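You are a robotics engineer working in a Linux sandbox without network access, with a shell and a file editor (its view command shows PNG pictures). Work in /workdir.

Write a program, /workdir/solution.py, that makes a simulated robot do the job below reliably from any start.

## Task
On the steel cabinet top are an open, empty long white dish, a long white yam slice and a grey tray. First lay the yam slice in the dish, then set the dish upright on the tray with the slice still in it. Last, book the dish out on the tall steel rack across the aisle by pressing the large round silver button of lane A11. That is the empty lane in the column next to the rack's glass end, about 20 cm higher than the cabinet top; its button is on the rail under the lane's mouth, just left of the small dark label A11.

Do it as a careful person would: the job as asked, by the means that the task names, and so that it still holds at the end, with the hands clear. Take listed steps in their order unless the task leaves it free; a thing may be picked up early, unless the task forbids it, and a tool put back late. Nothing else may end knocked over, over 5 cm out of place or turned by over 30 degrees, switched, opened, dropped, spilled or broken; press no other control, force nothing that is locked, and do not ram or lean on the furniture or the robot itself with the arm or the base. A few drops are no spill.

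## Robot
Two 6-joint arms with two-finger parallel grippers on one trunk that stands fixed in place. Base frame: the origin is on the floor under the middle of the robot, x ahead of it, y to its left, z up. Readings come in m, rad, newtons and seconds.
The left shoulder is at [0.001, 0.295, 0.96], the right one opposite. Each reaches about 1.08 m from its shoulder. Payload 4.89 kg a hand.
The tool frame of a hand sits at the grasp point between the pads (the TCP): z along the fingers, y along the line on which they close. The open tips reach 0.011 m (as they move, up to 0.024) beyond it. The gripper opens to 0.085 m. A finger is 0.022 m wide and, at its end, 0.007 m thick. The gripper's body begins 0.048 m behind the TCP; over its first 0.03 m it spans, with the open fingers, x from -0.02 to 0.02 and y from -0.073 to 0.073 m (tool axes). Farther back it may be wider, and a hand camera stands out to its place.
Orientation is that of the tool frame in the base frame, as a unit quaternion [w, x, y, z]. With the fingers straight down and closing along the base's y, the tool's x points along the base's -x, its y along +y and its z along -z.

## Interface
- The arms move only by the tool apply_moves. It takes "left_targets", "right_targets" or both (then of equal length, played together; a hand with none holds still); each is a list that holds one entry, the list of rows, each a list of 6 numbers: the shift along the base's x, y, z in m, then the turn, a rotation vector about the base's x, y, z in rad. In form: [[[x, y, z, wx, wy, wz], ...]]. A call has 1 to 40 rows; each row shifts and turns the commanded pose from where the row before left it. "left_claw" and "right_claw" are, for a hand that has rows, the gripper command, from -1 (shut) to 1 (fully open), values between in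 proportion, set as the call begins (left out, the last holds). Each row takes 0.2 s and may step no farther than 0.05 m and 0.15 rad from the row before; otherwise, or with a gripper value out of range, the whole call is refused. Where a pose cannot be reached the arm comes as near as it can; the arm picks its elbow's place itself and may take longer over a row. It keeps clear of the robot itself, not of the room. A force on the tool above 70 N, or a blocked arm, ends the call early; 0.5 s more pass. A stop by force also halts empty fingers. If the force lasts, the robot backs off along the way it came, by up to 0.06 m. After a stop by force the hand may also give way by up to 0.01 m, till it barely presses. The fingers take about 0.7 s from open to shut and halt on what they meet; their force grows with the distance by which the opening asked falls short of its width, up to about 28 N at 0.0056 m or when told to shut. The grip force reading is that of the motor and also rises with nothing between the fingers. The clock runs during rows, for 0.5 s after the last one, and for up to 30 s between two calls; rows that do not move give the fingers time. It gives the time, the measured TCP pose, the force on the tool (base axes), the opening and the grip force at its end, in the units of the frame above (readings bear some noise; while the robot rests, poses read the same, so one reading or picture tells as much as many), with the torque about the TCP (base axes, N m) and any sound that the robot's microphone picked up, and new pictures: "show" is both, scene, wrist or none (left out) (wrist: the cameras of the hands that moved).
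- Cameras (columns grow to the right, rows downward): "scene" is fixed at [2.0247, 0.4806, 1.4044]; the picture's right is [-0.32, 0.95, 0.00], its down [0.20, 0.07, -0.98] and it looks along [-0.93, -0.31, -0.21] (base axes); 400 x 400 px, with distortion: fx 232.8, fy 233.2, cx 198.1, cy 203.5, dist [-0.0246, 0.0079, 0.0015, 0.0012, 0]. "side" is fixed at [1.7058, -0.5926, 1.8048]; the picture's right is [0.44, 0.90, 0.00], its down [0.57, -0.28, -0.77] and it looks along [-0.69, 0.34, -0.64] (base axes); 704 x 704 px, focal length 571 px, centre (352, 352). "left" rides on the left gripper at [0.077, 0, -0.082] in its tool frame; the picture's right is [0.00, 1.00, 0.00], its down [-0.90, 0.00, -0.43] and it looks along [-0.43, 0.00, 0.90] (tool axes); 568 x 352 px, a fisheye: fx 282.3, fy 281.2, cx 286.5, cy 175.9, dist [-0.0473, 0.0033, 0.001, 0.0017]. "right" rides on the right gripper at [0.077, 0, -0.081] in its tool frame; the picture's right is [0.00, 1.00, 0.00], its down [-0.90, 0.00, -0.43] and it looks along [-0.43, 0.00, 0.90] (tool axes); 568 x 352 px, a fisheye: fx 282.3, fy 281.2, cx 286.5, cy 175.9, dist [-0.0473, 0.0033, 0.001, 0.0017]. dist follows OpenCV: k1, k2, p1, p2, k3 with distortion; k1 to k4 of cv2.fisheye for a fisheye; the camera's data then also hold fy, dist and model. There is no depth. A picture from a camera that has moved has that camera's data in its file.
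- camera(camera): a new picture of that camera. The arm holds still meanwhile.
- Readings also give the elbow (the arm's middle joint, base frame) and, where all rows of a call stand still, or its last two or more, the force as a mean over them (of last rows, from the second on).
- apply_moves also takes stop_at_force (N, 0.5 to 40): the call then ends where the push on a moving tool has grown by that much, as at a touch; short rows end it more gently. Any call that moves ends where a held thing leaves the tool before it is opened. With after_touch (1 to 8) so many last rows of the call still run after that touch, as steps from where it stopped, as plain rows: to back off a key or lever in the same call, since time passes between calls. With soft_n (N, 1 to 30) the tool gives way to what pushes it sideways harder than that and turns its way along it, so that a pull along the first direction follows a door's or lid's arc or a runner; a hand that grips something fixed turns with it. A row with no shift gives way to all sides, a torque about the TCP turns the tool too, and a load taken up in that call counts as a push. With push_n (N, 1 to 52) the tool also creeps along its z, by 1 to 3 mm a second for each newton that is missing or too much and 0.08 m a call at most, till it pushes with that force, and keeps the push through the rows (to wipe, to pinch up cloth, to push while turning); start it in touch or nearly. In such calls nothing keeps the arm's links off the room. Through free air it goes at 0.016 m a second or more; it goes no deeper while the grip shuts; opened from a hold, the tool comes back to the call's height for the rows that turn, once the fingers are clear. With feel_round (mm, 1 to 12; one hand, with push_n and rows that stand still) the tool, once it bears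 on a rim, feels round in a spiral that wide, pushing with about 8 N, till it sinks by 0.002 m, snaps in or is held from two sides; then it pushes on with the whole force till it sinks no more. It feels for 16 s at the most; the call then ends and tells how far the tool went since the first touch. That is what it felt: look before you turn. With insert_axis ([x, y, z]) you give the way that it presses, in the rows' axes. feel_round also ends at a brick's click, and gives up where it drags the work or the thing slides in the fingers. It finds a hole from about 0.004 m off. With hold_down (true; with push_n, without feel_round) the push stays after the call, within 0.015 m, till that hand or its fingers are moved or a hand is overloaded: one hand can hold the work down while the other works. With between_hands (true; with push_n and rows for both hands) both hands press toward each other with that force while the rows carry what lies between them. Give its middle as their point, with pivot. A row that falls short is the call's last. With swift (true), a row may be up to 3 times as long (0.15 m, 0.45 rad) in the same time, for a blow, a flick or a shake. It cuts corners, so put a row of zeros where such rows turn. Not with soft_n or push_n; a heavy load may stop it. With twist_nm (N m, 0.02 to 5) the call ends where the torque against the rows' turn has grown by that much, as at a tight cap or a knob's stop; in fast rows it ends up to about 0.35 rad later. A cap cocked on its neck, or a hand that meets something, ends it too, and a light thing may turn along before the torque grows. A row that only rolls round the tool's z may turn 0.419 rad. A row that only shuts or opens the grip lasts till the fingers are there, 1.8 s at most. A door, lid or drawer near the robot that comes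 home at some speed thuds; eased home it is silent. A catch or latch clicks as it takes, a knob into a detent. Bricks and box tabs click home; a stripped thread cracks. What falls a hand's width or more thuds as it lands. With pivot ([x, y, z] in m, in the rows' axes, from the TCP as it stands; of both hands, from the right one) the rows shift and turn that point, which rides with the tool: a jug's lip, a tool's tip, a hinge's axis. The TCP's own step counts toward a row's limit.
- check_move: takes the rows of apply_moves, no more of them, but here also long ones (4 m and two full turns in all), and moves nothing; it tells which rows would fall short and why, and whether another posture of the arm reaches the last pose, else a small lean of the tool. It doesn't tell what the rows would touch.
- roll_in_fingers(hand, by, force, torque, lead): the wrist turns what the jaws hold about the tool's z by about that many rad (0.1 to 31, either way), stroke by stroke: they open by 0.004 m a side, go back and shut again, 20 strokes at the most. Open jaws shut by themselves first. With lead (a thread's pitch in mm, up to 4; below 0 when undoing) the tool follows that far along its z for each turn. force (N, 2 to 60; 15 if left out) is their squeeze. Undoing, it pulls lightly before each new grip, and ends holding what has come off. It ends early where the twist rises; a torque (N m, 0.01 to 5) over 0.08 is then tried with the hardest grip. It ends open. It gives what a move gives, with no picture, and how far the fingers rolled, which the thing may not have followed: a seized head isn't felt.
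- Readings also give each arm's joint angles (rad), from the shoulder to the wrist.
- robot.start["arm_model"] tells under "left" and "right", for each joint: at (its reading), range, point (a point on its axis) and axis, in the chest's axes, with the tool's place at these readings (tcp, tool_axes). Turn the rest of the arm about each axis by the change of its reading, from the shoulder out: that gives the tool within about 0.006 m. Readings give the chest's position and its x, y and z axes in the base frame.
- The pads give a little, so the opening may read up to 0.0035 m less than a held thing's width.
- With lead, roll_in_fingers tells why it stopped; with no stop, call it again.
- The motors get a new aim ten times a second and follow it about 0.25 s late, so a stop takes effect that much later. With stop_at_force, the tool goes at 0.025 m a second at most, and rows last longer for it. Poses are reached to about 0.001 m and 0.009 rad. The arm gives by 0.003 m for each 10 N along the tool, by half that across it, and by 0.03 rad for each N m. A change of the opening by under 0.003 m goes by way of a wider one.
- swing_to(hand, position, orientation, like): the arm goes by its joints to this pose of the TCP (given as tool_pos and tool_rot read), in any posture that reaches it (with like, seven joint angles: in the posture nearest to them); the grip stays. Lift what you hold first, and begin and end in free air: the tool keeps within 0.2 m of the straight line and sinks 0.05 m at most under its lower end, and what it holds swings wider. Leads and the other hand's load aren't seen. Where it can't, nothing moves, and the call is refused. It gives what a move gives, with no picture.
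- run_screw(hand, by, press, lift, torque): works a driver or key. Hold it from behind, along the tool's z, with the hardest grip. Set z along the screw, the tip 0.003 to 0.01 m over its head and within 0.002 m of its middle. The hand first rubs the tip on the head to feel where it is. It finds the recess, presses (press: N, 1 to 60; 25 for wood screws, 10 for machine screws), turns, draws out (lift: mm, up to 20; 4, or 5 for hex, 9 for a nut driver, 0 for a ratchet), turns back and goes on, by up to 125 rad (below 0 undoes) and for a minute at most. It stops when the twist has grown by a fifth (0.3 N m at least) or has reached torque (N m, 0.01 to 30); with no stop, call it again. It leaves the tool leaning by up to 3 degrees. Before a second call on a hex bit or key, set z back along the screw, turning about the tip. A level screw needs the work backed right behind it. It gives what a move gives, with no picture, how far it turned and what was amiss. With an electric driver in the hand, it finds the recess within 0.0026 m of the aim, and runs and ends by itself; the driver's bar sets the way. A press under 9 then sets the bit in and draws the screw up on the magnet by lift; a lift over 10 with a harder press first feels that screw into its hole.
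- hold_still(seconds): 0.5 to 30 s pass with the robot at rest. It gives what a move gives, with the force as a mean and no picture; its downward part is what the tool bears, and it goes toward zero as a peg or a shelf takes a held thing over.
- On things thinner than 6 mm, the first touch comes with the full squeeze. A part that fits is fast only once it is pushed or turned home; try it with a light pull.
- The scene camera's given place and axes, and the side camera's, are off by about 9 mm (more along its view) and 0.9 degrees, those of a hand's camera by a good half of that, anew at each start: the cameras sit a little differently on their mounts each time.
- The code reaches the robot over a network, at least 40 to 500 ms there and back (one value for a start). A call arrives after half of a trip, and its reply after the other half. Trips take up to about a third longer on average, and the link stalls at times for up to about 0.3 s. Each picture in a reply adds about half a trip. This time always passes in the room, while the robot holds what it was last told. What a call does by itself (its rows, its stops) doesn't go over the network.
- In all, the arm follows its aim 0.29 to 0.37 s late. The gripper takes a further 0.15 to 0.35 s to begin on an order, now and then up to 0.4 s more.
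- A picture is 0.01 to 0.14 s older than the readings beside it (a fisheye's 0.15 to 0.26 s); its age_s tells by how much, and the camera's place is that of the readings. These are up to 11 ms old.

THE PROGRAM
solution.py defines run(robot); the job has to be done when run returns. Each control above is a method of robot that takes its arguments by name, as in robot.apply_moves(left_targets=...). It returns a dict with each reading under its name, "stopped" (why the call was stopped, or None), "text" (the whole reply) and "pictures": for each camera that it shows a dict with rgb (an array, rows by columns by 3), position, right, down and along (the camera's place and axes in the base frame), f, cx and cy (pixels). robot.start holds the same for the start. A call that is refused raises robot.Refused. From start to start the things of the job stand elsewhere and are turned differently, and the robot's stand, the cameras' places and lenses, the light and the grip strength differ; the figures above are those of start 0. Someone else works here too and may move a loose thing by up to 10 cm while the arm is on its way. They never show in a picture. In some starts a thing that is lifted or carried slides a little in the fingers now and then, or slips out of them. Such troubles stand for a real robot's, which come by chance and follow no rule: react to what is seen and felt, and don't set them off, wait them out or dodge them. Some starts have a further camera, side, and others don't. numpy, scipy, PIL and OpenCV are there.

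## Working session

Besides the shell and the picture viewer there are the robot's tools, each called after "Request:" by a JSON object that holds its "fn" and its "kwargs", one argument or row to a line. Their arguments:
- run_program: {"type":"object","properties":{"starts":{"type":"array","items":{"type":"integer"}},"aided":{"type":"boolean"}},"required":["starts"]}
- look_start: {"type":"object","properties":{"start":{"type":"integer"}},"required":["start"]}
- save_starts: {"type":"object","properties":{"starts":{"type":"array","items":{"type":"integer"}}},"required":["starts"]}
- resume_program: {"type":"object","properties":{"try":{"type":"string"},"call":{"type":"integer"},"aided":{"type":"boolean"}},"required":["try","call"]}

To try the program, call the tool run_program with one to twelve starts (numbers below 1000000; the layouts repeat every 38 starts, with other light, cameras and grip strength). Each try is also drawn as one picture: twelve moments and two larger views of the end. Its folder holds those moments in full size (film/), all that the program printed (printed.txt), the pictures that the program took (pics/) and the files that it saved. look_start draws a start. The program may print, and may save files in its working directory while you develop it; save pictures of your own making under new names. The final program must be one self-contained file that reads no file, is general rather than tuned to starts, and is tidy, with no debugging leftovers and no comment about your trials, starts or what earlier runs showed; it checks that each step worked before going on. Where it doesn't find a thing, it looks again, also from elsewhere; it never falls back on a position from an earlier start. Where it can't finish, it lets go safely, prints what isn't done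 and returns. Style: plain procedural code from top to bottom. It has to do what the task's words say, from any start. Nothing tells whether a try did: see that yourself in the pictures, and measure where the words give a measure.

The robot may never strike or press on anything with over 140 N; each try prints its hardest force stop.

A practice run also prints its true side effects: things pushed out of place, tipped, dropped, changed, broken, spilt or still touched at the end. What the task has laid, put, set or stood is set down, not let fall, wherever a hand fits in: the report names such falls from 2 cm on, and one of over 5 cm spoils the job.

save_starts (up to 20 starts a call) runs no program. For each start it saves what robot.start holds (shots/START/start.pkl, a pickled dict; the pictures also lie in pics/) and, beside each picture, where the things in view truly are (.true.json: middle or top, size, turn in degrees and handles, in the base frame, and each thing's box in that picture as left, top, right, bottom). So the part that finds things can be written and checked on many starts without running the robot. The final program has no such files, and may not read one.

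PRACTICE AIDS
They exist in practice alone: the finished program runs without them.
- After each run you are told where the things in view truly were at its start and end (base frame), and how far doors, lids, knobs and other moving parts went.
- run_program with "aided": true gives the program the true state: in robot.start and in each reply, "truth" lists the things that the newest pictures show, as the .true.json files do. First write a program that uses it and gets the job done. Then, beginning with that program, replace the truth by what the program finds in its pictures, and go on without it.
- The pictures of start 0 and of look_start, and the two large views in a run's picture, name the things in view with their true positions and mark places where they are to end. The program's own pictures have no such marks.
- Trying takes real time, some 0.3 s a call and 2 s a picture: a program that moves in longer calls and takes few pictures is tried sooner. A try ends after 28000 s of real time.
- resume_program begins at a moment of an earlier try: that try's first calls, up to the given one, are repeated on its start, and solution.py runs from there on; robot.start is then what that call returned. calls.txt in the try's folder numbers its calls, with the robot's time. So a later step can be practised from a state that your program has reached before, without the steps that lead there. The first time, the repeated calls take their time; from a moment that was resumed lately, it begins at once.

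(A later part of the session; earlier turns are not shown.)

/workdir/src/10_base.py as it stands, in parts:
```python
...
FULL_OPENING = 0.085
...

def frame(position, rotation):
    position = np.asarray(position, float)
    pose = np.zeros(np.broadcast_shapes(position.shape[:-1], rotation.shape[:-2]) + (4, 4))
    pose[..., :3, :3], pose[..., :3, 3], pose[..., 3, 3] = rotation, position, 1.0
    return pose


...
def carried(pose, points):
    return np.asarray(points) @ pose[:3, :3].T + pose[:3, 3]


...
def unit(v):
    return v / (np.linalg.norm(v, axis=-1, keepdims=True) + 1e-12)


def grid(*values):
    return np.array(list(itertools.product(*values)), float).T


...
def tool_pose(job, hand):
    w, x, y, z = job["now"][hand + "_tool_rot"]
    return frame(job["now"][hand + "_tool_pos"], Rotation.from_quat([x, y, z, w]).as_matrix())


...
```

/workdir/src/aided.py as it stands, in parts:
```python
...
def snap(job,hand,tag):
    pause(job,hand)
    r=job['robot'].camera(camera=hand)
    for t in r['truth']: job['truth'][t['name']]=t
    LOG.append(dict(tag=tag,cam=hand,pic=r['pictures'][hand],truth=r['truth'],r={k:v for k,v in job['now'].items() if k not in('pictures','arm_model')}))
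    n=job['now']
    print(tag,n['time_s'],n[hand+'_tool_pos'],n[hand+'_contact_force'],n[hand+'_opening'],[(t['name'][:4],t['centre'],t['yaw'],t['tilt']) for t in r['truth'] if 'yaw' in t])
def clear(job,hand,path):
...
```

```bash
cd /workdir; cat > src/20_vision.py <<'E'


def polyline(corners, spacing):
    """Evenly spread points on a chain of corners, with the chain's direction at each."""
    corners = np.asarray(corners, float)
    run_length = np.r_[0, np.cumsum(np.linalg.norm(np.diff(corners, axis=0), axis=1))]
    count = max(2, round(run_length[-1] / spacing))
    at = (np.arange(count) + 0.5) * run_length[-1] / count
    points = np.stack([np.interp(at, run_length, column) for column in corners.T], axis=1)
    return np.c_[points, unit(np.diff(corners, axis=0))[np.searchsorted(run_length, at) - 1]]


def rounded_outline(length, width, radius, height, spacing):
    angles = np.concatenate([np.linspace(0, np.pi / 2, 9) + k * np.pi / 2 for k in range(4)])
    centres = np.repeat([[1, 1], [-1, 1], [-1, -1], [1, -1]], 9, axis=0) * [length / 2 - radius, width / 2 - radius]
    corners = np.c_[centres + radius * np.c_[np.cos(angles), np.sin(angles)], np.full(36, height)]
    return polyline(np.r_[corners, corners[:1]], spacing)


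def slice_outline():
    x = np.linspace(0.0915, -0.0915, 13)
    arc = np.c_[x, 0.0228 - 0.0205 * (x / 0.0915) ** 2]
    corners = np.r_[arc, [[-0.0915, -0.019], [0, -0.0255], [0.0915, -0.019]], arc[:1]]
    return polyline(np.c_[corners, np.full(len(corners), 0.024)], 0.004)


def pad_outline():
    inner, tip = FULL_OPENING / 2, 0.0085
    chains = [[[0.011, inner + 0.006, tip], [0.011, inner + 0.001, tip]],
              [[0.009, inner, tip], [-0.008, inner, tip]],
              [[-0.011, inner, tip - 0.004], [-0.011, inner, tip - 0.032]]]
    one = np.concatenate([polyline(chain, spacing) for chain, spacing in zip(chains, (0.0005, 0.0015, 0.0025))])
    return np.r_[one, one * [1, -1, 1, -1, 1, -1]]


THINGS = {
    "slice": {"size": (0.186, 0.051, 0.024), "outline": slice_outline(), "contrast": 1, "turns": 360},
    "dish": {"size": (0.295, 0.098, 0.036), "outline": rounded_outline(0.295, 0.098, 0.024, 0.035, 0.006), "contrast": 0, "turns": 180},
    "tray": {"size": (0.38, 0.27, 0.02), "outline": rounded_outline(0.38, 0.27, 0.025, 0.019, 0.01), "contrast": 0, "turns": 180},
}


def nudged(pose, change):
    """The pose shifted along and turned about its own axes."""
    return pose @ frame(change[:3], Rotation.from_rotvec(change[3:]).as_matrix())


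def make_view(picture, reading, hand):
    camera = frame(picture["position"], np.array([picture["right"], picture["down"], picture["along"]]).T)
    return {"picture": picture, "camera": camera, "tool": tool_pose({"now": reading}, hand),
            "opening": reading[hand + "_opening"], "blockers": [],
            "image": cv2.GaussianBlur(picture["rgb"].astype(np.float32), (0, 0), 0.7)}


def project(view, points, camera=None):
    picture, camera = view["picture"], view["camera"] if camera is None else camera
    ray = (points - camera[:3, 3]) @ camera[:3, :3]
    radius = np.hypot(ray[..., 0], ray[..., 1]) + 1e-12
    angle = np.arctan2(radius, ray[..., 2])
    bent = angle * np.polyval(np.r_[picture["dist"][::-1], 1], np.minimum(angle, 1.3) ** 2)
    return ray[..., :2] * (bent / radius)[..., None] * [picture["f"], picture["fy"]] + [picture["cx"], picture["cy"]]


def sample(image, pixels):
    return cv2.remap(image, pixels.astype(np.float32), None, cv2.INTER_LINEAR, borderMode=cv2.BORDER_REPLICATE)


def crossing(view, points, pose, axis, level):
    """Where the sight lines to the points cross a plane of the pose's frame, and whether that is before them."""
    eye = (view["camera"][:3, 3] - pose[:3, 3]) @ pose[:3, :3]
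    ray = (points - view["camera"][:3, 3]) @ pose[:3, :3]
    share = (level - eye[axis]) / (ray[..., axis] + 1e-12)
    return eye + share[..., None] * ray, (share > 0) & (share < 1)


def visible(view, points):
    picture, pixels = view["picture"], project(view, points)
    height, width = picture["rgb"].shape[:2]
    seen = (pixels > 4).all(axis=-1) & (pixels < [width - 5, height - 5]).all(axis=-1)
    seen &= np.hypot(pixels[..., 0] - picture["cx"], pixels[..., 1] - picture["cy"]) < 0.96 * picture["f"]
    inner, tip = view["opening"] / 2, 0.025 - 0.014 * (view["opening"] / FULL_OPENING) ** 2
    for level in (0.012, -0.012):
        hit, before = crossing(view, points, view["tool"], 0, level)
        side, depth = np.abs(hit[..., 1]) - inner, tip - hit[..., 2]
        finger = (side > -0.002) & (depth > -0.002) & (side < 0.011 + 0.8 * np.maximum(depth - 0.012, 0))
        seen &= ~(before & (finger | (depth > 0.05)))
    for name, pose in view["blockers"]:
        length, width, height = THINGS[name]["size"]
        for level in (0.0, height):
            hit, before = crossing(view, points, pose, 2, level)
            seen &= ~(before & (np.abs(hit[..., 0]) < length / 2 + 0.002) & (np.abs(hit[..., 1]) < width / 2 + 0.002))
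    return seen


def nearest_edges(image, pixels, ahead, contrast, search):
    """For each outline point, the picture's best edge across the outline: its normal, offset and strength."""
    tangent = unit(ahead - pixels)
    normal = tangent[:, ::-1] * [1, -1]
    steps = np.arange(-search - 1, search + 1.1, 0.5)
    line = pixels[:, None] + steps[:, None] * normal[:, None]
    profile = sum(sample(image, line + k * tangent[:, None]) for k in (-1.5, 0, 1.5)) / 3
    slope = profile[:, 2:] - profile[:, :-2]
    strength = np.sqrt(np.mean(slope ** 2, axis=-1))
    if contrast:
        strength *= contrast * slope.sum(axis=-1) > 0
    peak = (strength[:, 1:-1] >= strength[:, :-2]) & (strength[:, 1:-1] > strength[:, 2:])
    best = 1 + np.argmax(peak * np.sqrt(strength[:, 1:-1]) * np.exp(-0.5 * (steps[2:-2] / search) ** 2), axis=1)
    before, at, after = (strength[np.arange(len(best)), best + k] for k in (-1, 0, 1))
    fraction = np.clip(0.5 * (after - before) / (2 * at - before - after + 1e-6), -0.5, 0.5)
    return normal, steps[best + 1] + 0.5 * fraction, at * peak.any(axis=1)


def fit_edges(images, pixels_of, usable, contrast, spread, searches):
    """Fits the parameters of pixels_of so that its outlines lie on the pictures' edges; spread is their prior."""
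    scaled = np.zeros(len(spread))
    for search in searches:
        matches = []
        for image, (pixels, ahead), mask in zip(images, pixels_of(scaled * spread), usable(scaled * spread)):
            normal, offset, strength = nearest_edges(image, pixels, ahead, contrast, search)
            matches.append((normal, pixels + offset[:, None] * normal, mask * np.clip(strength / 6, 0, 1), offset, strength, mask))

        def misfit(trial):
            gaps = [weight * np.sum((pixels - edge) * normal, axis=1)
                    for (pixels, _), (normal, edge, weight, *_) in zip(pixels_of(trial * spread), matches)]
            gaps = np.concatenate(gaps) / max(0.7, search / 4)
            return np.r_[np.sign(gaps) * np.sqrt(np.log1p(gaps ** 2)), trial]

        scaled = least_squares(misfit, scaled, max_nfev=6, diff_step=None).x
    offset, strength, mask = (np.concatenate([match[k] for match in matches]) for k in (3, 4, 5))
    on_edge = mask & (np.abs(offset) < 1.3) & (strength > 2.5)
    return scaled * spread, on_edge.reshape(len(images), -1), mask.reshape(len(images), -1)


def mount_error(views):
    """How the hand camera really sits, from where the open fingers' pads show in its pictures."""
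    view, outline = views[0], pad_outline()
    image = np.mean([v["image"] for v in views], axis=0)
    tool = view["camera"] @ np.linalg.inv(np.mean([np.linalg.inv(v["tool"]) @ v["camera"] for v in views], axis=0))
    points = carried(tool, np.r_[outline[:, :3], outline[:, :3] + 0.0005 * outline[:, 3:]])
    spread = np.array([0.003, 0.003, 0.004, 0.005, 0.005, 0.005])
    results = []
    for first in grid([-0.005, 0, 0.005], [-0.005, 0, 0.005], [0], [0], [0], [0]).T:
        change, on_edge, _ = fit_edges(
            [image], lambda c: [np.split(project(view, points, nudged(view["camera"], first + c)), 2)],
            lambda c: [np.ones(len(outline), bool)], PADC, spread, (12, 8, 4, 2, 2))
        results.append((on_edge.mean(), first + change))
    return max(results, key=lambda result: result[0])
E
cat > t.py <<'E'
import numpy as np; np.set_printoptions(precision=2,suppress=True,linewidth=200)
exec(open('src/10_base.py').read()); exec(open('src/20_vision.py').read())
import pickle,glob,time
PADC=1
ims=[];A=[]
for f in sorted(glob.glob('runs/006*/log.pkl')):
    L=pickle.load(open(f,'rb'))
    for h,tags in (('right',('start','survey')),('left',('start','rack far'))):
        V=[make_view(l['pic'],l['r'],h) for l in L if l['cam']==h and l['tag'] in tags]
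        t=time.time(); s,c=mount_error(V); s1,c1=mount_error(V[:1]); print(f[5:16],h,round(s,2),c*1000,round(s1,2),(c1-c)[:3]*1000,round(time.time()-t,1)); A.append(c)
        im=np.mean([v['picture']['rgb'] for v in V],0).astype(np.uint8); k=4
        im=cv2.resize(im,None,fx=k,fy=k,interpolation=cv2.INTER_CUBIC)
        for u in project(V[0],carried(V[0]['tool'],pad_outline()[:,:3]),nudged(V[0]['camera'],c)): cv2.circle(im,(int((u[0]+.5)*k),int((u[1]+.5)*k)),1,(255,0,0),-1)
        ims.append(np.hstack([im[210*k:335*k,150*k:210*k],im[210*k:335*k,365*k:425*k]]))
print(np.mean(A,0)*1000,np.std(A,0)*1000)
cv2.imwrite('v/a.png',np.vstack([np.hstack(ims[i:i+3]) for i in (0,3)])[...,::-1])
E
python3 t.py
```

```text
006_start38 right 0.12 [-1.22  2.91  0.17  0.35  0.04  0.59] 0.25 [-3.72 -6.2   6.47] 1.2
006_start38 left 0.66 [ 5.78  3.7  -5.55  0.86 -0.26  4.13] 0.38 [-14.23  -8.09  -5.34] 1.1
006_start40 right 0.16 [-4.83 -0.54 -0.59 -1.64  1.05 -0.03] 0.25 [-1.72  9.43 -0.34] 1.2
006_start40 left 0.58 [ 0.19  2.74 -3.61 -0.8   2.75 -3.17] 0.11 [-0.29 -8.7   1.63] 1.1
006_start46 right 0.28 [ 8.16  8.73  1.68 -1.43 -0.06 -2.62] 0.48 [-11.44   0.31   3.92] 1.1
006_start46 left 0.59 [  3.99   0.67  -7.36  -0.44  -3.9  -16.85] 0.17 [-1.56  1.52  9.75] 1.1
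006_start49 right 0.19 [ 5.86  7.8   6.38 -0.27 -0.32 -0.34] 0.25 [-12.08 -11.39 -10.26] 1.4
006_start49 left 0.55 [ 2.3  -1.69 -9.72  0.04 -1.85 -4.26] 0.41 [-7.71 -3.77 -5.26] 1.1
006_start53 right 0.38 [-0.74  4.11 -7.47 -2.31  3.36 11.16] 0.27 [ 2.03 -2.12  5.32] 1.1
006_start53 left 0.66 [ 4.21  0.59 -7.86  1.53  2.4  10.36] 0.11 [-9.28  0.1   9.36] 1.2
006_start55 right 0.41 [-8.92  7.45  0.6  -0.76 -1.63 -2.07] 0.52 [2.89 0.9  8.07] 1.1
006_start55 left 0.5 [ 4.36  5.16  0.77 -0.19  3.36 13.9 ] 0.39 [2.32 2.55 7.49] 1.1
006_start62 right 0.33 [-8.78 -3.28 -0.36 -0.76 -0.73  1.91] 0.34 [5.51 8.4  5.47] 1.0
006_start62 left 0.44 [ 9.61 -0.31  3.23  0.7  -0.68 -9.1 ] 0.23 [-17.52   4.67   4.52] 1.0
006_start63 right 0.39 [-5.98  6.51  7.75  0.46 -1.32  0.5 ] 0.33 [-0.66 -0.07 -1.23] 1.0
006_start63 left 0.61 [ 6.37  4.01  8.38  0.64 -0.41 -0.51] 0.48 [ 0.61  0.85 -0.42] 1.0
006_start66 right 0.25 [-4.16  7.19  4.2  -0.6   0.47  0.09] 0.17 [ -1.89 -13.73  -3.  ] 0.9
006_start66 left 0.47 [-5.2   0.6   0.47 -0.18  0.93  1.56] 0.41 [10.07  1.64  6.82] 0.9
006_start67 right 0.2 [ 6.78  2.77 -5.36 -1.23 -0.65 -1.8 ] 0.27 [-5.81 -4.71  4.5 ] 0.9
006_start67 left 0.42 [  0.49   1.69  -8.8    0.51  -2.18 -13.9 ] 0.25 [ 2.58 -0.04 11.84] 0.9
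006_start73 right 0.27 [ 7.88 10.91  2.06 -2.13  1.99  2.07] 0.27 [-11.    -9.44  -4.29] 1.0
006_start73 left 0.61 [ 5.09  1.46 -3.34 -0.3   4.15 17.72] 0.52 [-15.04   4.57   3.05] 1.0
006_start74 right 0.39 [ 9.    9.05  4.53 -1.02  1.39 -5.29] 0.45 [-6.04 -6.73 -5.45] 1.0
006_start74 left 0.28 [ 6.99  8.24 -2.34 -0.82  0.68 -0.44] 0.33 [-0.33 -1.29  3.32] 1.1
[ 1.97  3.77 -0.92 -0.41  0.36  0.15] [5.62 3.72 5.17 0.94 1.92 7.63]
```

View /workdir/v/a.png

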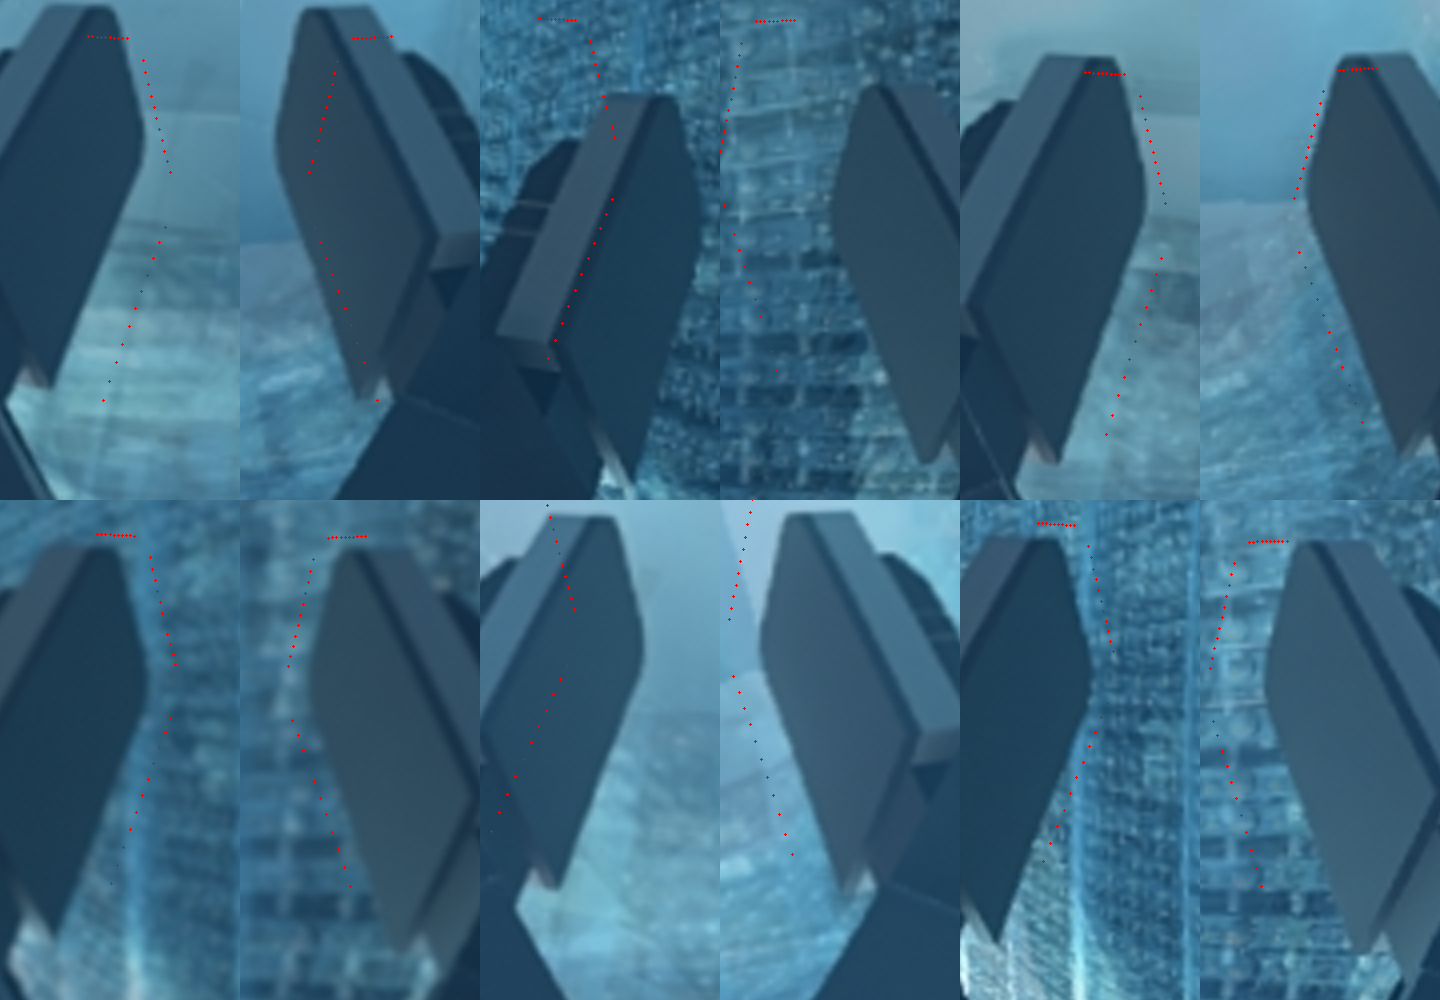

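```bash
cd /workdir && ls && cat src/10_base.py
```

```text
ex1.py
ex2.py
ex3.py
lib0.py
pics
runs
sheet.py
shots
solution.py
src
start0
t.py
tab.py
v
vis0.py
import itertools

import cv2
import numpy as np
from scipy.optimize import least_squares
from scipy.spatial.transform import Rotation

UP = np.array([0.0, 0.0, 1.0])
SHOULDER = {"left": np.array([0.06, 0.42, 0.96]), "right": np.array([0.06, -0.42, 0.96])}
UPPER_ARM, FOREARM, WRIST_OFFSET, WRIST_LINK, HAND_LENGTH = 0.425, 0.392, 0.134, 0.1, 0.242
FULL_OPENING = 0.085
TOP = 0.94


class Stuck(Exception):
    """The job cannot go on."""


def euler(yaw, pitch=0.0, roll=0.0):
    angles = np.stack(np.broadcast_arrays(yaw, pitch, roll), axis=-1)
    return Rotation.from_euler("ZYX", angles).as_matrix()


def frame(position, rotation):
    position = np.asarray(position, float)
    pose = np.zeros(np.broadcast_shapes(position.shape[:-1], rotation.shape[:-2]) + (4, 4))
    pose[..., :3, :3], pose[..., :3, 3], pose[..., 3, 3] = rotation, position, 1.0
    return pose


def shifted(pose, shift):
    return frame(pose[..., :3, 3] + shift, pose[..., :3, :3])


def pointing(yaw, pitch=0.0, roll=0.0):
    return euler(yaw, -np.asarray(pitch), roll) @ np.diag([-1.0, 1.0, -1.0])


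def carried(pose, points):
    return np.asarray(points) @ pose[:3, :3].T + pose[:3, 3]


def heading(pose):
    return np.arctan2(pose[1, 0], pose[0, 0])


def wrapped(angle):
    return (angle + np.pi) % (2 * np.pi) - np.pi


def unit(v):
    return v / (np.linalg.norm(v, axis=-1, keepdims=True) + 1e-12)


def grid(*values):
    return np.array(list(itertools.product(*values)), float).T


def arm_angles(hand, poses):
    side = 1.0 if hand == "right" else -1.0
    along = poses[..., :3, 2]
    wrist = poses[..., :3, 3] - HAND_LENGTH * along - SHOULDER[hand]
    radius = np.maximum(np.hypot(wrist[..., 0], wrist[..., 1]), WRIST_OFFSET)
    bearing = np.arctan2(wrist[..., 1], wrist[..., 0]) - side * np.arcsin(WRIST_OFFSET / radius)
    ahead = np.stack([np.cos(bearing), np.sin(bearing), 0 * bearing], axis=-1)
    across = np.cross(UP, ahead)
    link = unit(np.cross(along, across))
    end = wrist - WRIST_LINK * link
    span = np.hypot(np.sum(end * ahead, axis=-1), end[..., 2])
    swing = -side * np.arcsin(np.clip(np.sum(along * across, axis=-1), -1, 1))
    spin = side * np.arctan2(np.sum(link * poses[..., :3, 1], axis=-1), -np.sum(link * poses[..., :3, 0], axis=-1))
    return span, swing, spin


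def in_reach(hand, poses, spare=0.0):
    span, swing, spin = arm_angles(hand, poses)
    return (span < UPPER_ARM + FOREARM - 0.002 - spare) & (span > 0.22) & (np.abs(swing) < 1.2) & (np.abs(spin) < 3.02 - 5 * spare)


def tool_pose(job, hand):
    w, x, y, z = job["now"][hand + "_tool_rot"]
    return frame(job["now"][hand + "_tool_pos"], Rotation.from_quat([x, y, z, w]).as_matrix())


def path_between(hand, start, goal, step=0.04, turn=0.12, pivot=np.zeros(3)):
    x, y, z, w = Rotation.from_matrix(goal[:3, :3] @ start[:3, :3].T).as_quat()
    short = wrapped(2 * np.arctan2(z, w))
    first, last = carried(start, pivot), carried(goal, pivot)
    for yaw in (short, short - np.copysign(2 * np.pi, short)):
        lean = Rotation.from_matrix(euler(-yaw) @ goal[:3, :3] @ start[:3, :3].T).as_rotvec()
        angle = abs(yaw) + np.linalg.norm(lean)
        length = np.linalg.norm(last - first) + angle * np.linalg.norm(pivot)
        count = int(np.ceil(max(length / step, angle / turn, 1)))
        share = np.arange(count + 1) / count
        if count > 2:
            share = np.r_[0, 0.3 / count, share[1:-1], 1 - 0.3 / count, 1]
        rotations = euler(share * yaw) @ Rotation.from_rotvec(np.outer(share, lean)).as_matrix() @ start[:3, :3]
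        path = frame(first + np.outer(share, last - first) - rotations @ pivot, rotations)
        spin = arm_angles(hand, path)[2]
        if in_reach(hand, path[2:]).all() and np.abs(np.diff(spin)).max() < 1.5:
            return path
    return None


def rows_of(path):
    turns = Rotation.from_matrix(path[1:, :3, :3] @ path[:-1, :3, :3].transpose(0, 2, 1)).as_rotvec()
    return np.c_[np.diff(path[:, :3, 3], axis=0), turns].tolist()


def play(job, hand, rows, opening=None, **options):
    if opening is not None:
        options[hand + "_claw"] = 2 * opening / FULL_OPENING - 1
    for first in range(0, len(rows), 40):
        job["now"] = job["robot"].apply_moves(**{hand + "_targets": [rows[first:first + 40]]}, **options)
        if job["now"]["stopped"]:
            return False
    return True


def pause(job, hand, rows=2, opening=None):
    return play(job, hand, [[0.0] * 6] * rows, opening)
```

```bash
cd /workdir && cat src/aided.py
```

```text
import pickle
LOG=[]
NAMES={'slice':'yam slice','dish':'long dish','tray':'service tray'}
SLICE_HEIGHT, DISH_HEIGHT = 0.024, 0.036
WALL_LEAN=0.315
CAMERA=np.array([0.077,0,-0.082])
def tp(job,name):
    t=job['truth'][NAMES[name]]
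    return frame([t['centre'][0],t['centre'][1],t['centre'][2]-t['size'][2]/2],euler(np.radians(t['yaw'])))
def snap(job,hand,tag):
    pause(job,hand)
    r=job['robot'].camera(camera=hand)
    for t in r['truth']: job['truth'][t['name']]=t
    LOG.append(dict(tag=tag,cam=hand,pic=r['pictures'][hand],truth=r['truth'],r={k:v for k,v in job['now'].items() if k not in('pictures','arm_model')}))
    n=job['now']
    print(tag,n['time_s'],n[hand+'_tool_pos'],n[hand+'_contact_force'],n[hand+'_opening'],[(t['name'][:4],t['centre'],t['yaw'],t['tilt']) for t in r['truth'] if 'yaw' in t])
def clear(job,hand,path):
    keep=np.unique(np.linspace(0,len(path)-1,min(len(path),41)).round().astype(int))
    r=job['robot'].check_move(**{hand+'_targets':[rows_of(path[keep])]})
    if 'fall short' in r['text']: print('check:',r['text'])
    return 'fall short' not in r['text']
def go(job,hand,goals,opening=None,step=0.04,turn=0.12,pivot=np.zeros(3),**o):
    goals=np.reshape(goals,(-1,4,4))
    for goal in goals[in_reach(hand,goals)]:
        path=path_between(hand,tool_pose(job,hand),goal,step,turn,pivot)
        if path is not None and clear(job,hand,path):
            ok=play(job,hand,rows_of(path),opening,**o)
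            if not ok: print('STOP',job['now']['stopped'],job['now'].get('heard'),job['now'][hand+'_tool_pos'])
            return ok
    raise Stuck('no way')
def bearing(hand,p): return np.arctan2(p[1]-SHOULDER[hand][1],p[0]-SHOULDER[hand][0])
def look_at(job,target,distance,tag,aside=0.0):
    pitch=np.radians([0,10,20,30,40,50])
    R=pointing(bearing('right',target)+aside,pitch)
    sight=R@[-np.sin(0.25),0,np.cos(0.25)]
    goals=frame(target-distance*sight-R@CAMERA,R)
    go(job,'right',goals[in_reach('right',goals,0.01)],FULL_OPENING)
    snap(job,'right',tag)
def backed(pose,d): return shifted(pose,-d*pose[...,:3,2])
def slice_plan(job,sl,dish):
    flip,pitch,roll,end=grid([0,np.pi],np.radians([0,-10,10,-20,20,-30,30]),np.radians([0,-6,6,-12,12]),[0,np.pi])
    R=pointing(flip,pitch,roll)
    low=0.006+0.011*np.abs(np.sin(pitch))+0.035*np.abs(np.sin(roll))
    grip=frame(np.outer(low,UP)-0.02*R[:,:,2],R)
    pick=sl@grip; place=dish@frame([0,0,0.004],euler(end))@grip
    ok=np.ones(len(flip),bool)
    for p in (pick,place): ok&=in_reach('right',p,0.004)&in_reach('right',shifted(p,0.05*UP),0.002)
    ok&=grip[:,2,3]+(R@CAMERA)[:,2]>0.065
    spins=[arm_angles('right',p)[2] for p in (pick,place)]
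    cost=np.abs(pitch)+3*np.abs(roll)+0.03*(np.abs(spins[0])+np.abs(spins[1]-spins[0]))
    if not ok.any(): raise Stuck('slice out of reach')
    i=np.flatnonzero(ok)[np.argmin(cost[ok])]
    print('slice plan',np.degrees([flip[i],pitch[i],roll[i],end[i]]))
    return grip[i],frame([0,0,0.004],euler(end[i]))
def tray_spots():
    end,angle,a,b=grid([0,np.pi],np.radians([0,-10,10,-20,20,-28,28]),[0,-0.5,0.5,-1,1],[0,-0.5,0.5,-1,1])
    c,s=np.abs(np.cos(angle)),np.abs(np.sin(angle))
    sx=0.172-(0.1325*c+0.034*s+0.015); sy=0.112-(0.1325*s+0.034*c+0.015)
    x,y=a*sx,b*sy
    cost=0.5*np.abs(angle)+0.004/(0.012+sx-np.abs(x))+0.004/(0.012+sy-np.abs(y))
    return frame(np.c_[x,y,0*x+0.003],euler(end+angle)),cost
def dish_plan(job,dish,tray):
    side,flip,pitch=grid([0,np.pi],[0,np.pi],np.radians([0,-8,8,-16,16,-24,24,-32,32,-40,40]))
    wall=frame(np.zeros(3),euler(side))@frame([0,-0.0462,DISH_HEIGHT],euler(0,0,WALL_LEAN))
    R=pointing(flip,pitch)
    grip=wall@frame(-0.010*UP-0.013*R[:,:,2],R)
    pick=dish@grip
    good=in_reach('right',pick,0.004)&in_reach('right',backed(pick,0.06),0.002)&in_reach('right',shifted(pick,0.04*UP),0.002)&((grip@np.r_[CAMERA,1])[:,2]>0.072)
    spots,spot_cost=tray_spots()
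    place=(tray@spots)[None]@grip[:,None]
    ok=good[:,None]&in_reach('right',place,0.002)&in_reach('right',shifted(place,0.04*UP),0.0)&in_reach('right',backed(place,0.05),0.0)
    span,_,spin=arm_angles('right',place); spin0=arm_angles('right',pick)[2]
    cost=spot_cost[None]+(0.8*np.abs(pitch)+0.03*np.abs(spin0))[:,None]+0.04*np.abs(spin-spin0[:,None])+8*np.maximum(0,span-0.78)
    if not ok.any(): raise Stuck('tray out of reach')
    i,j=np.unravel_index(np.argmin(np.where(ok,cost,np.inf)),cost.shape)
    print('dish plan',np.degrees([side[i],flip[i],pitch[i],heading(spots[j])]),spots[j][:3,3],span[i,j],spin0[i],spin[i,j])
    return grip[i],spots[j]
def table(job):
    H='right'
    for az,rad,z,pitch in ((-55,0.45,1.33,15),(-25,0.45,1.33,15),(8,0.45,1.33,15),(-8,0.65,1.25,15),(-40,0.65,1.25,15)):
        a=np.radians(az)
        go(job,H,frame([0.06+rad*np.cos(a),-0.42+rad*np.sin(a),z],pointing(a,np.radians(pitch))))
        snap(job,H,'survey')
    look_at(job,tp(job,'slice')[:3,3],0.3,'look slice')
    for attempt in range(3):
        grip,spot=slice_plan(job,tp(job,'slice'),tp(job,'dish'))
        go(job,H,shifted(tp(job,'slice')@grip,0.05*UP),FULL_OPENING); snap(job,H,'hover slice')
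        go(job,H,shifted(tp(job,'slice')@grip,0.035*UP))
        go(job,H,tp(job,'slice')@grip,step=0.01,stop_at_force=8); snap(job,H,'around slice')
        pause(job,H,1,0.0); pause(job,H,2)
        if not 0.044<job['now']['right_opening']<0.055: print('MISSED'); go(job,H,shifted(tool_pose(job,H),0.05*UP),FULL_OPENING); look_at(job,tp(job,'slice')[:3,3],0.3,'look slice'); continue
        ok=go(job,H,shifted(tool_pose(job,H),0.047*UP),step=0.015); snap(job,H,'lifted slice')
        ok=ok and go(job,H,shifted(tp(job,'dish')@spot@grip,0.043*UP),step=0.025); snap(job,H,'over dish')
        ok=ok and go(job,H,shifted(tp(job,'dish')@spot@grip,0.03*UP),step=0.025)
        if not ok:
            go(job,H,shifted(tool_pose(job,H),0.04*UP),FULL_OPENING); look_at(job,tp(job,'slice')[:3,3],0.3,'dropped slice'); continue
        go(job,H,shifted(tp(job,'dish')@spot@grip,-0.006*UP),step=0.003,stop_at_force=4); snap(job,H,'slice down')
        pause(job,H,5,0.056)
        go(job,H,shifted(tool_pose(job,H),0.05*UP),step=0.015); snap(job,H,'slice released')
        break
    look_at(job,tp(job,'tray')[:3,3],0.4,'look tray')
    for attempt in range(3):
        look_at(job,tp(job,'dish')[:3,3],0.32,'look dish')
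        grip,spot=dish_plan(job,tp(job,'dish'),tp(job,'tray'))
        go(job,H,backed(tp(job,'dish')@grip,0.06),0.015); snap(job,H,'hover dish')
        go(job,H,backed(tp(job,'dish')@grip,0.035))
        go(job,H,tp(job,'dish')@grip,step=0.006,stop_at_force=5); snap(job,H,'around wall')
        pause(job,H,1,0.0); pause(job,H,2)
        if not 0.002<job['now']['right_opening']<0.009: print('MISSED'); pause(job,H,4,0.015); go(job,H,backed(tool_pose(job,H),0.06)); continue
        pivot=np.linalg.inv(grip)[:3,3]
        ok=go(job,H,shifted(tool_pose(job,H),0.04*UP),step=0.01); snap(job,H,'lifted dish')
        ok=ok and go(job,H,shifted(tp(job,'tray')@spot@grip,0.037*UP),step=0.02,turn=0.1,pivot=pivot); snap(job,H,'over tray')
        ok=ok and go(job,H,shifted(tp(job,'tray')@spot@grip,0.03*UP),step=0.02)
        if not ok:
            pause(job,H,4,0.015); go(job,H,backed(tool_pose(job,H),0.05)); continue
        go(job,H,shifted(tp(job,'tray')@spot@grip,-0.006*UP),step=0.003,stop_at_force=6); snap(job,H,'dish down')
        pause(job,H,5,0.015)
        go(job,H,backed(tool_pose(job,H),0.05),step=0.01); snap(job,H,'dish released')
        break
    look_at(job,tp(job,'tray')[:3,3],0.4,'final')
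    go(job,H,frame([0.5,-0.5,1.3],pointing(0.0)))
def facing(job,target,normal,distance,tag):
    yaw,pitch,spin=grid(np.radians([0,-12,-24,-36]),np.radians([90,78,66]),np.radians([0,-45,-90,45]))
    cam=pointing(normal+yaw,pitch)@euler(spin)
    R=cam@euler(0,0.3)
    goals=frame(target-distance*cam[:,:,2]-R@CAMERA,R)
    span,swing,sp=arm_angles('left',goals)
    cost=np.abs(yaw)+np.abs(pitch-np.pi/2)+0.15*np.abs(sp)+3*np.maximum(0,swing-0.85)
    go(job,'left',goals[np.argsort(cost)]); snap(job,'left',tag); print(job['now']['left_joint angles'])
def rack(job):
    H='left'
    for z in (1.29,1.25,1.21):
        go(job,H,frame([0.45,0.25,z],pointing(np.radians(40),np.radians(45)))); snap(job,H,'rack far')
    t=job['truth'].get('lane a eleven button')
    if t is None:
        go(job,H,frame([0.5,0.45,1.25],pointing(np.radians(60),np.radians(45)))); snap(job,H,'rack extra')
        t=job['truth'].get('lane a eleven button')
    b=np.array(t['handles'][0]); n=unit(np.array(t['axis'])); a=np.arctan2(n[1],n[0]); right=np.cross(n,UP)
    facing(job,b+0.08*right,a,0.40,'rack mid')
    facing(job,b+0.03*right,a,0.24,'rack near')
    yaw,pitch,spin=grid(np.radians([0,-8,-16]),np.radians([90,82,74]),np.radians([0,-45,-90,45]))
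    R=pointing(a+yaw,pitch)@euler(spin)
    press=frame(b-0.024*R[:,:,2],R)
    span,swing,sp=arm_angles('left',press)
    cost=np.abs(yaw)+np.abs(pitch-np.pi/2)+0.1*np.abs(sp)+3*np.maximum(0,swing-1.0)
    ok=in_reach(H,shifted(press,0.012*n))
    go(job,H,shifted(press[ok][np.argsort(cost[ok])],-0.05*n)); snap(job,H,'rack close'); print(job['now']['left_joint angles'])
    R=tool_pose(job,H)[:3,:3]; press=frame(b-0.024*R[:,2],R)
    go(job,H,shifted(press,-0.012*n),0.0,step=0.01); snap(job,H,'rack closest')
    rows=[[*(0.0015*n),0,0,0]]*16+[[*(-0.005*n),0,0,0]]*3
    play(job,H,rows,stop_at_force=8,after_touch=3); print(job['now']['stopped'],job['now'].get('heard'),job['now']['left_tool_pos'],job['now']['left_contact_force'])
    go(job,H,shifted(tool_pose(job,H),-0.06*n))
def run(robot):
    job={'robot':robot,'now':robot.start,'truth':{t['name']:t for t in robot.start['truth']}}
    for h in ('left','right'):
        LOG.append(dict(tag='start',cam=h,pic=robot.start['pictures'][h],truth=robot.start['truth'],r={k:v for k,v in job['now'].items() if k not in('pictures','arm_model')}))
    print([(t['name'][:4],t['centre'],t['yaw'],t['tilt']) for t in robot.start['truth'] if 'yaw' in t])
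    for f in (table,rack):
        try: f(job)
        except Exception as e:
            import traceback; traceback.print_exc(); print('FAILED',repr(e))
    pickle.dump(LOG,open('log.pkl','wb'))
```

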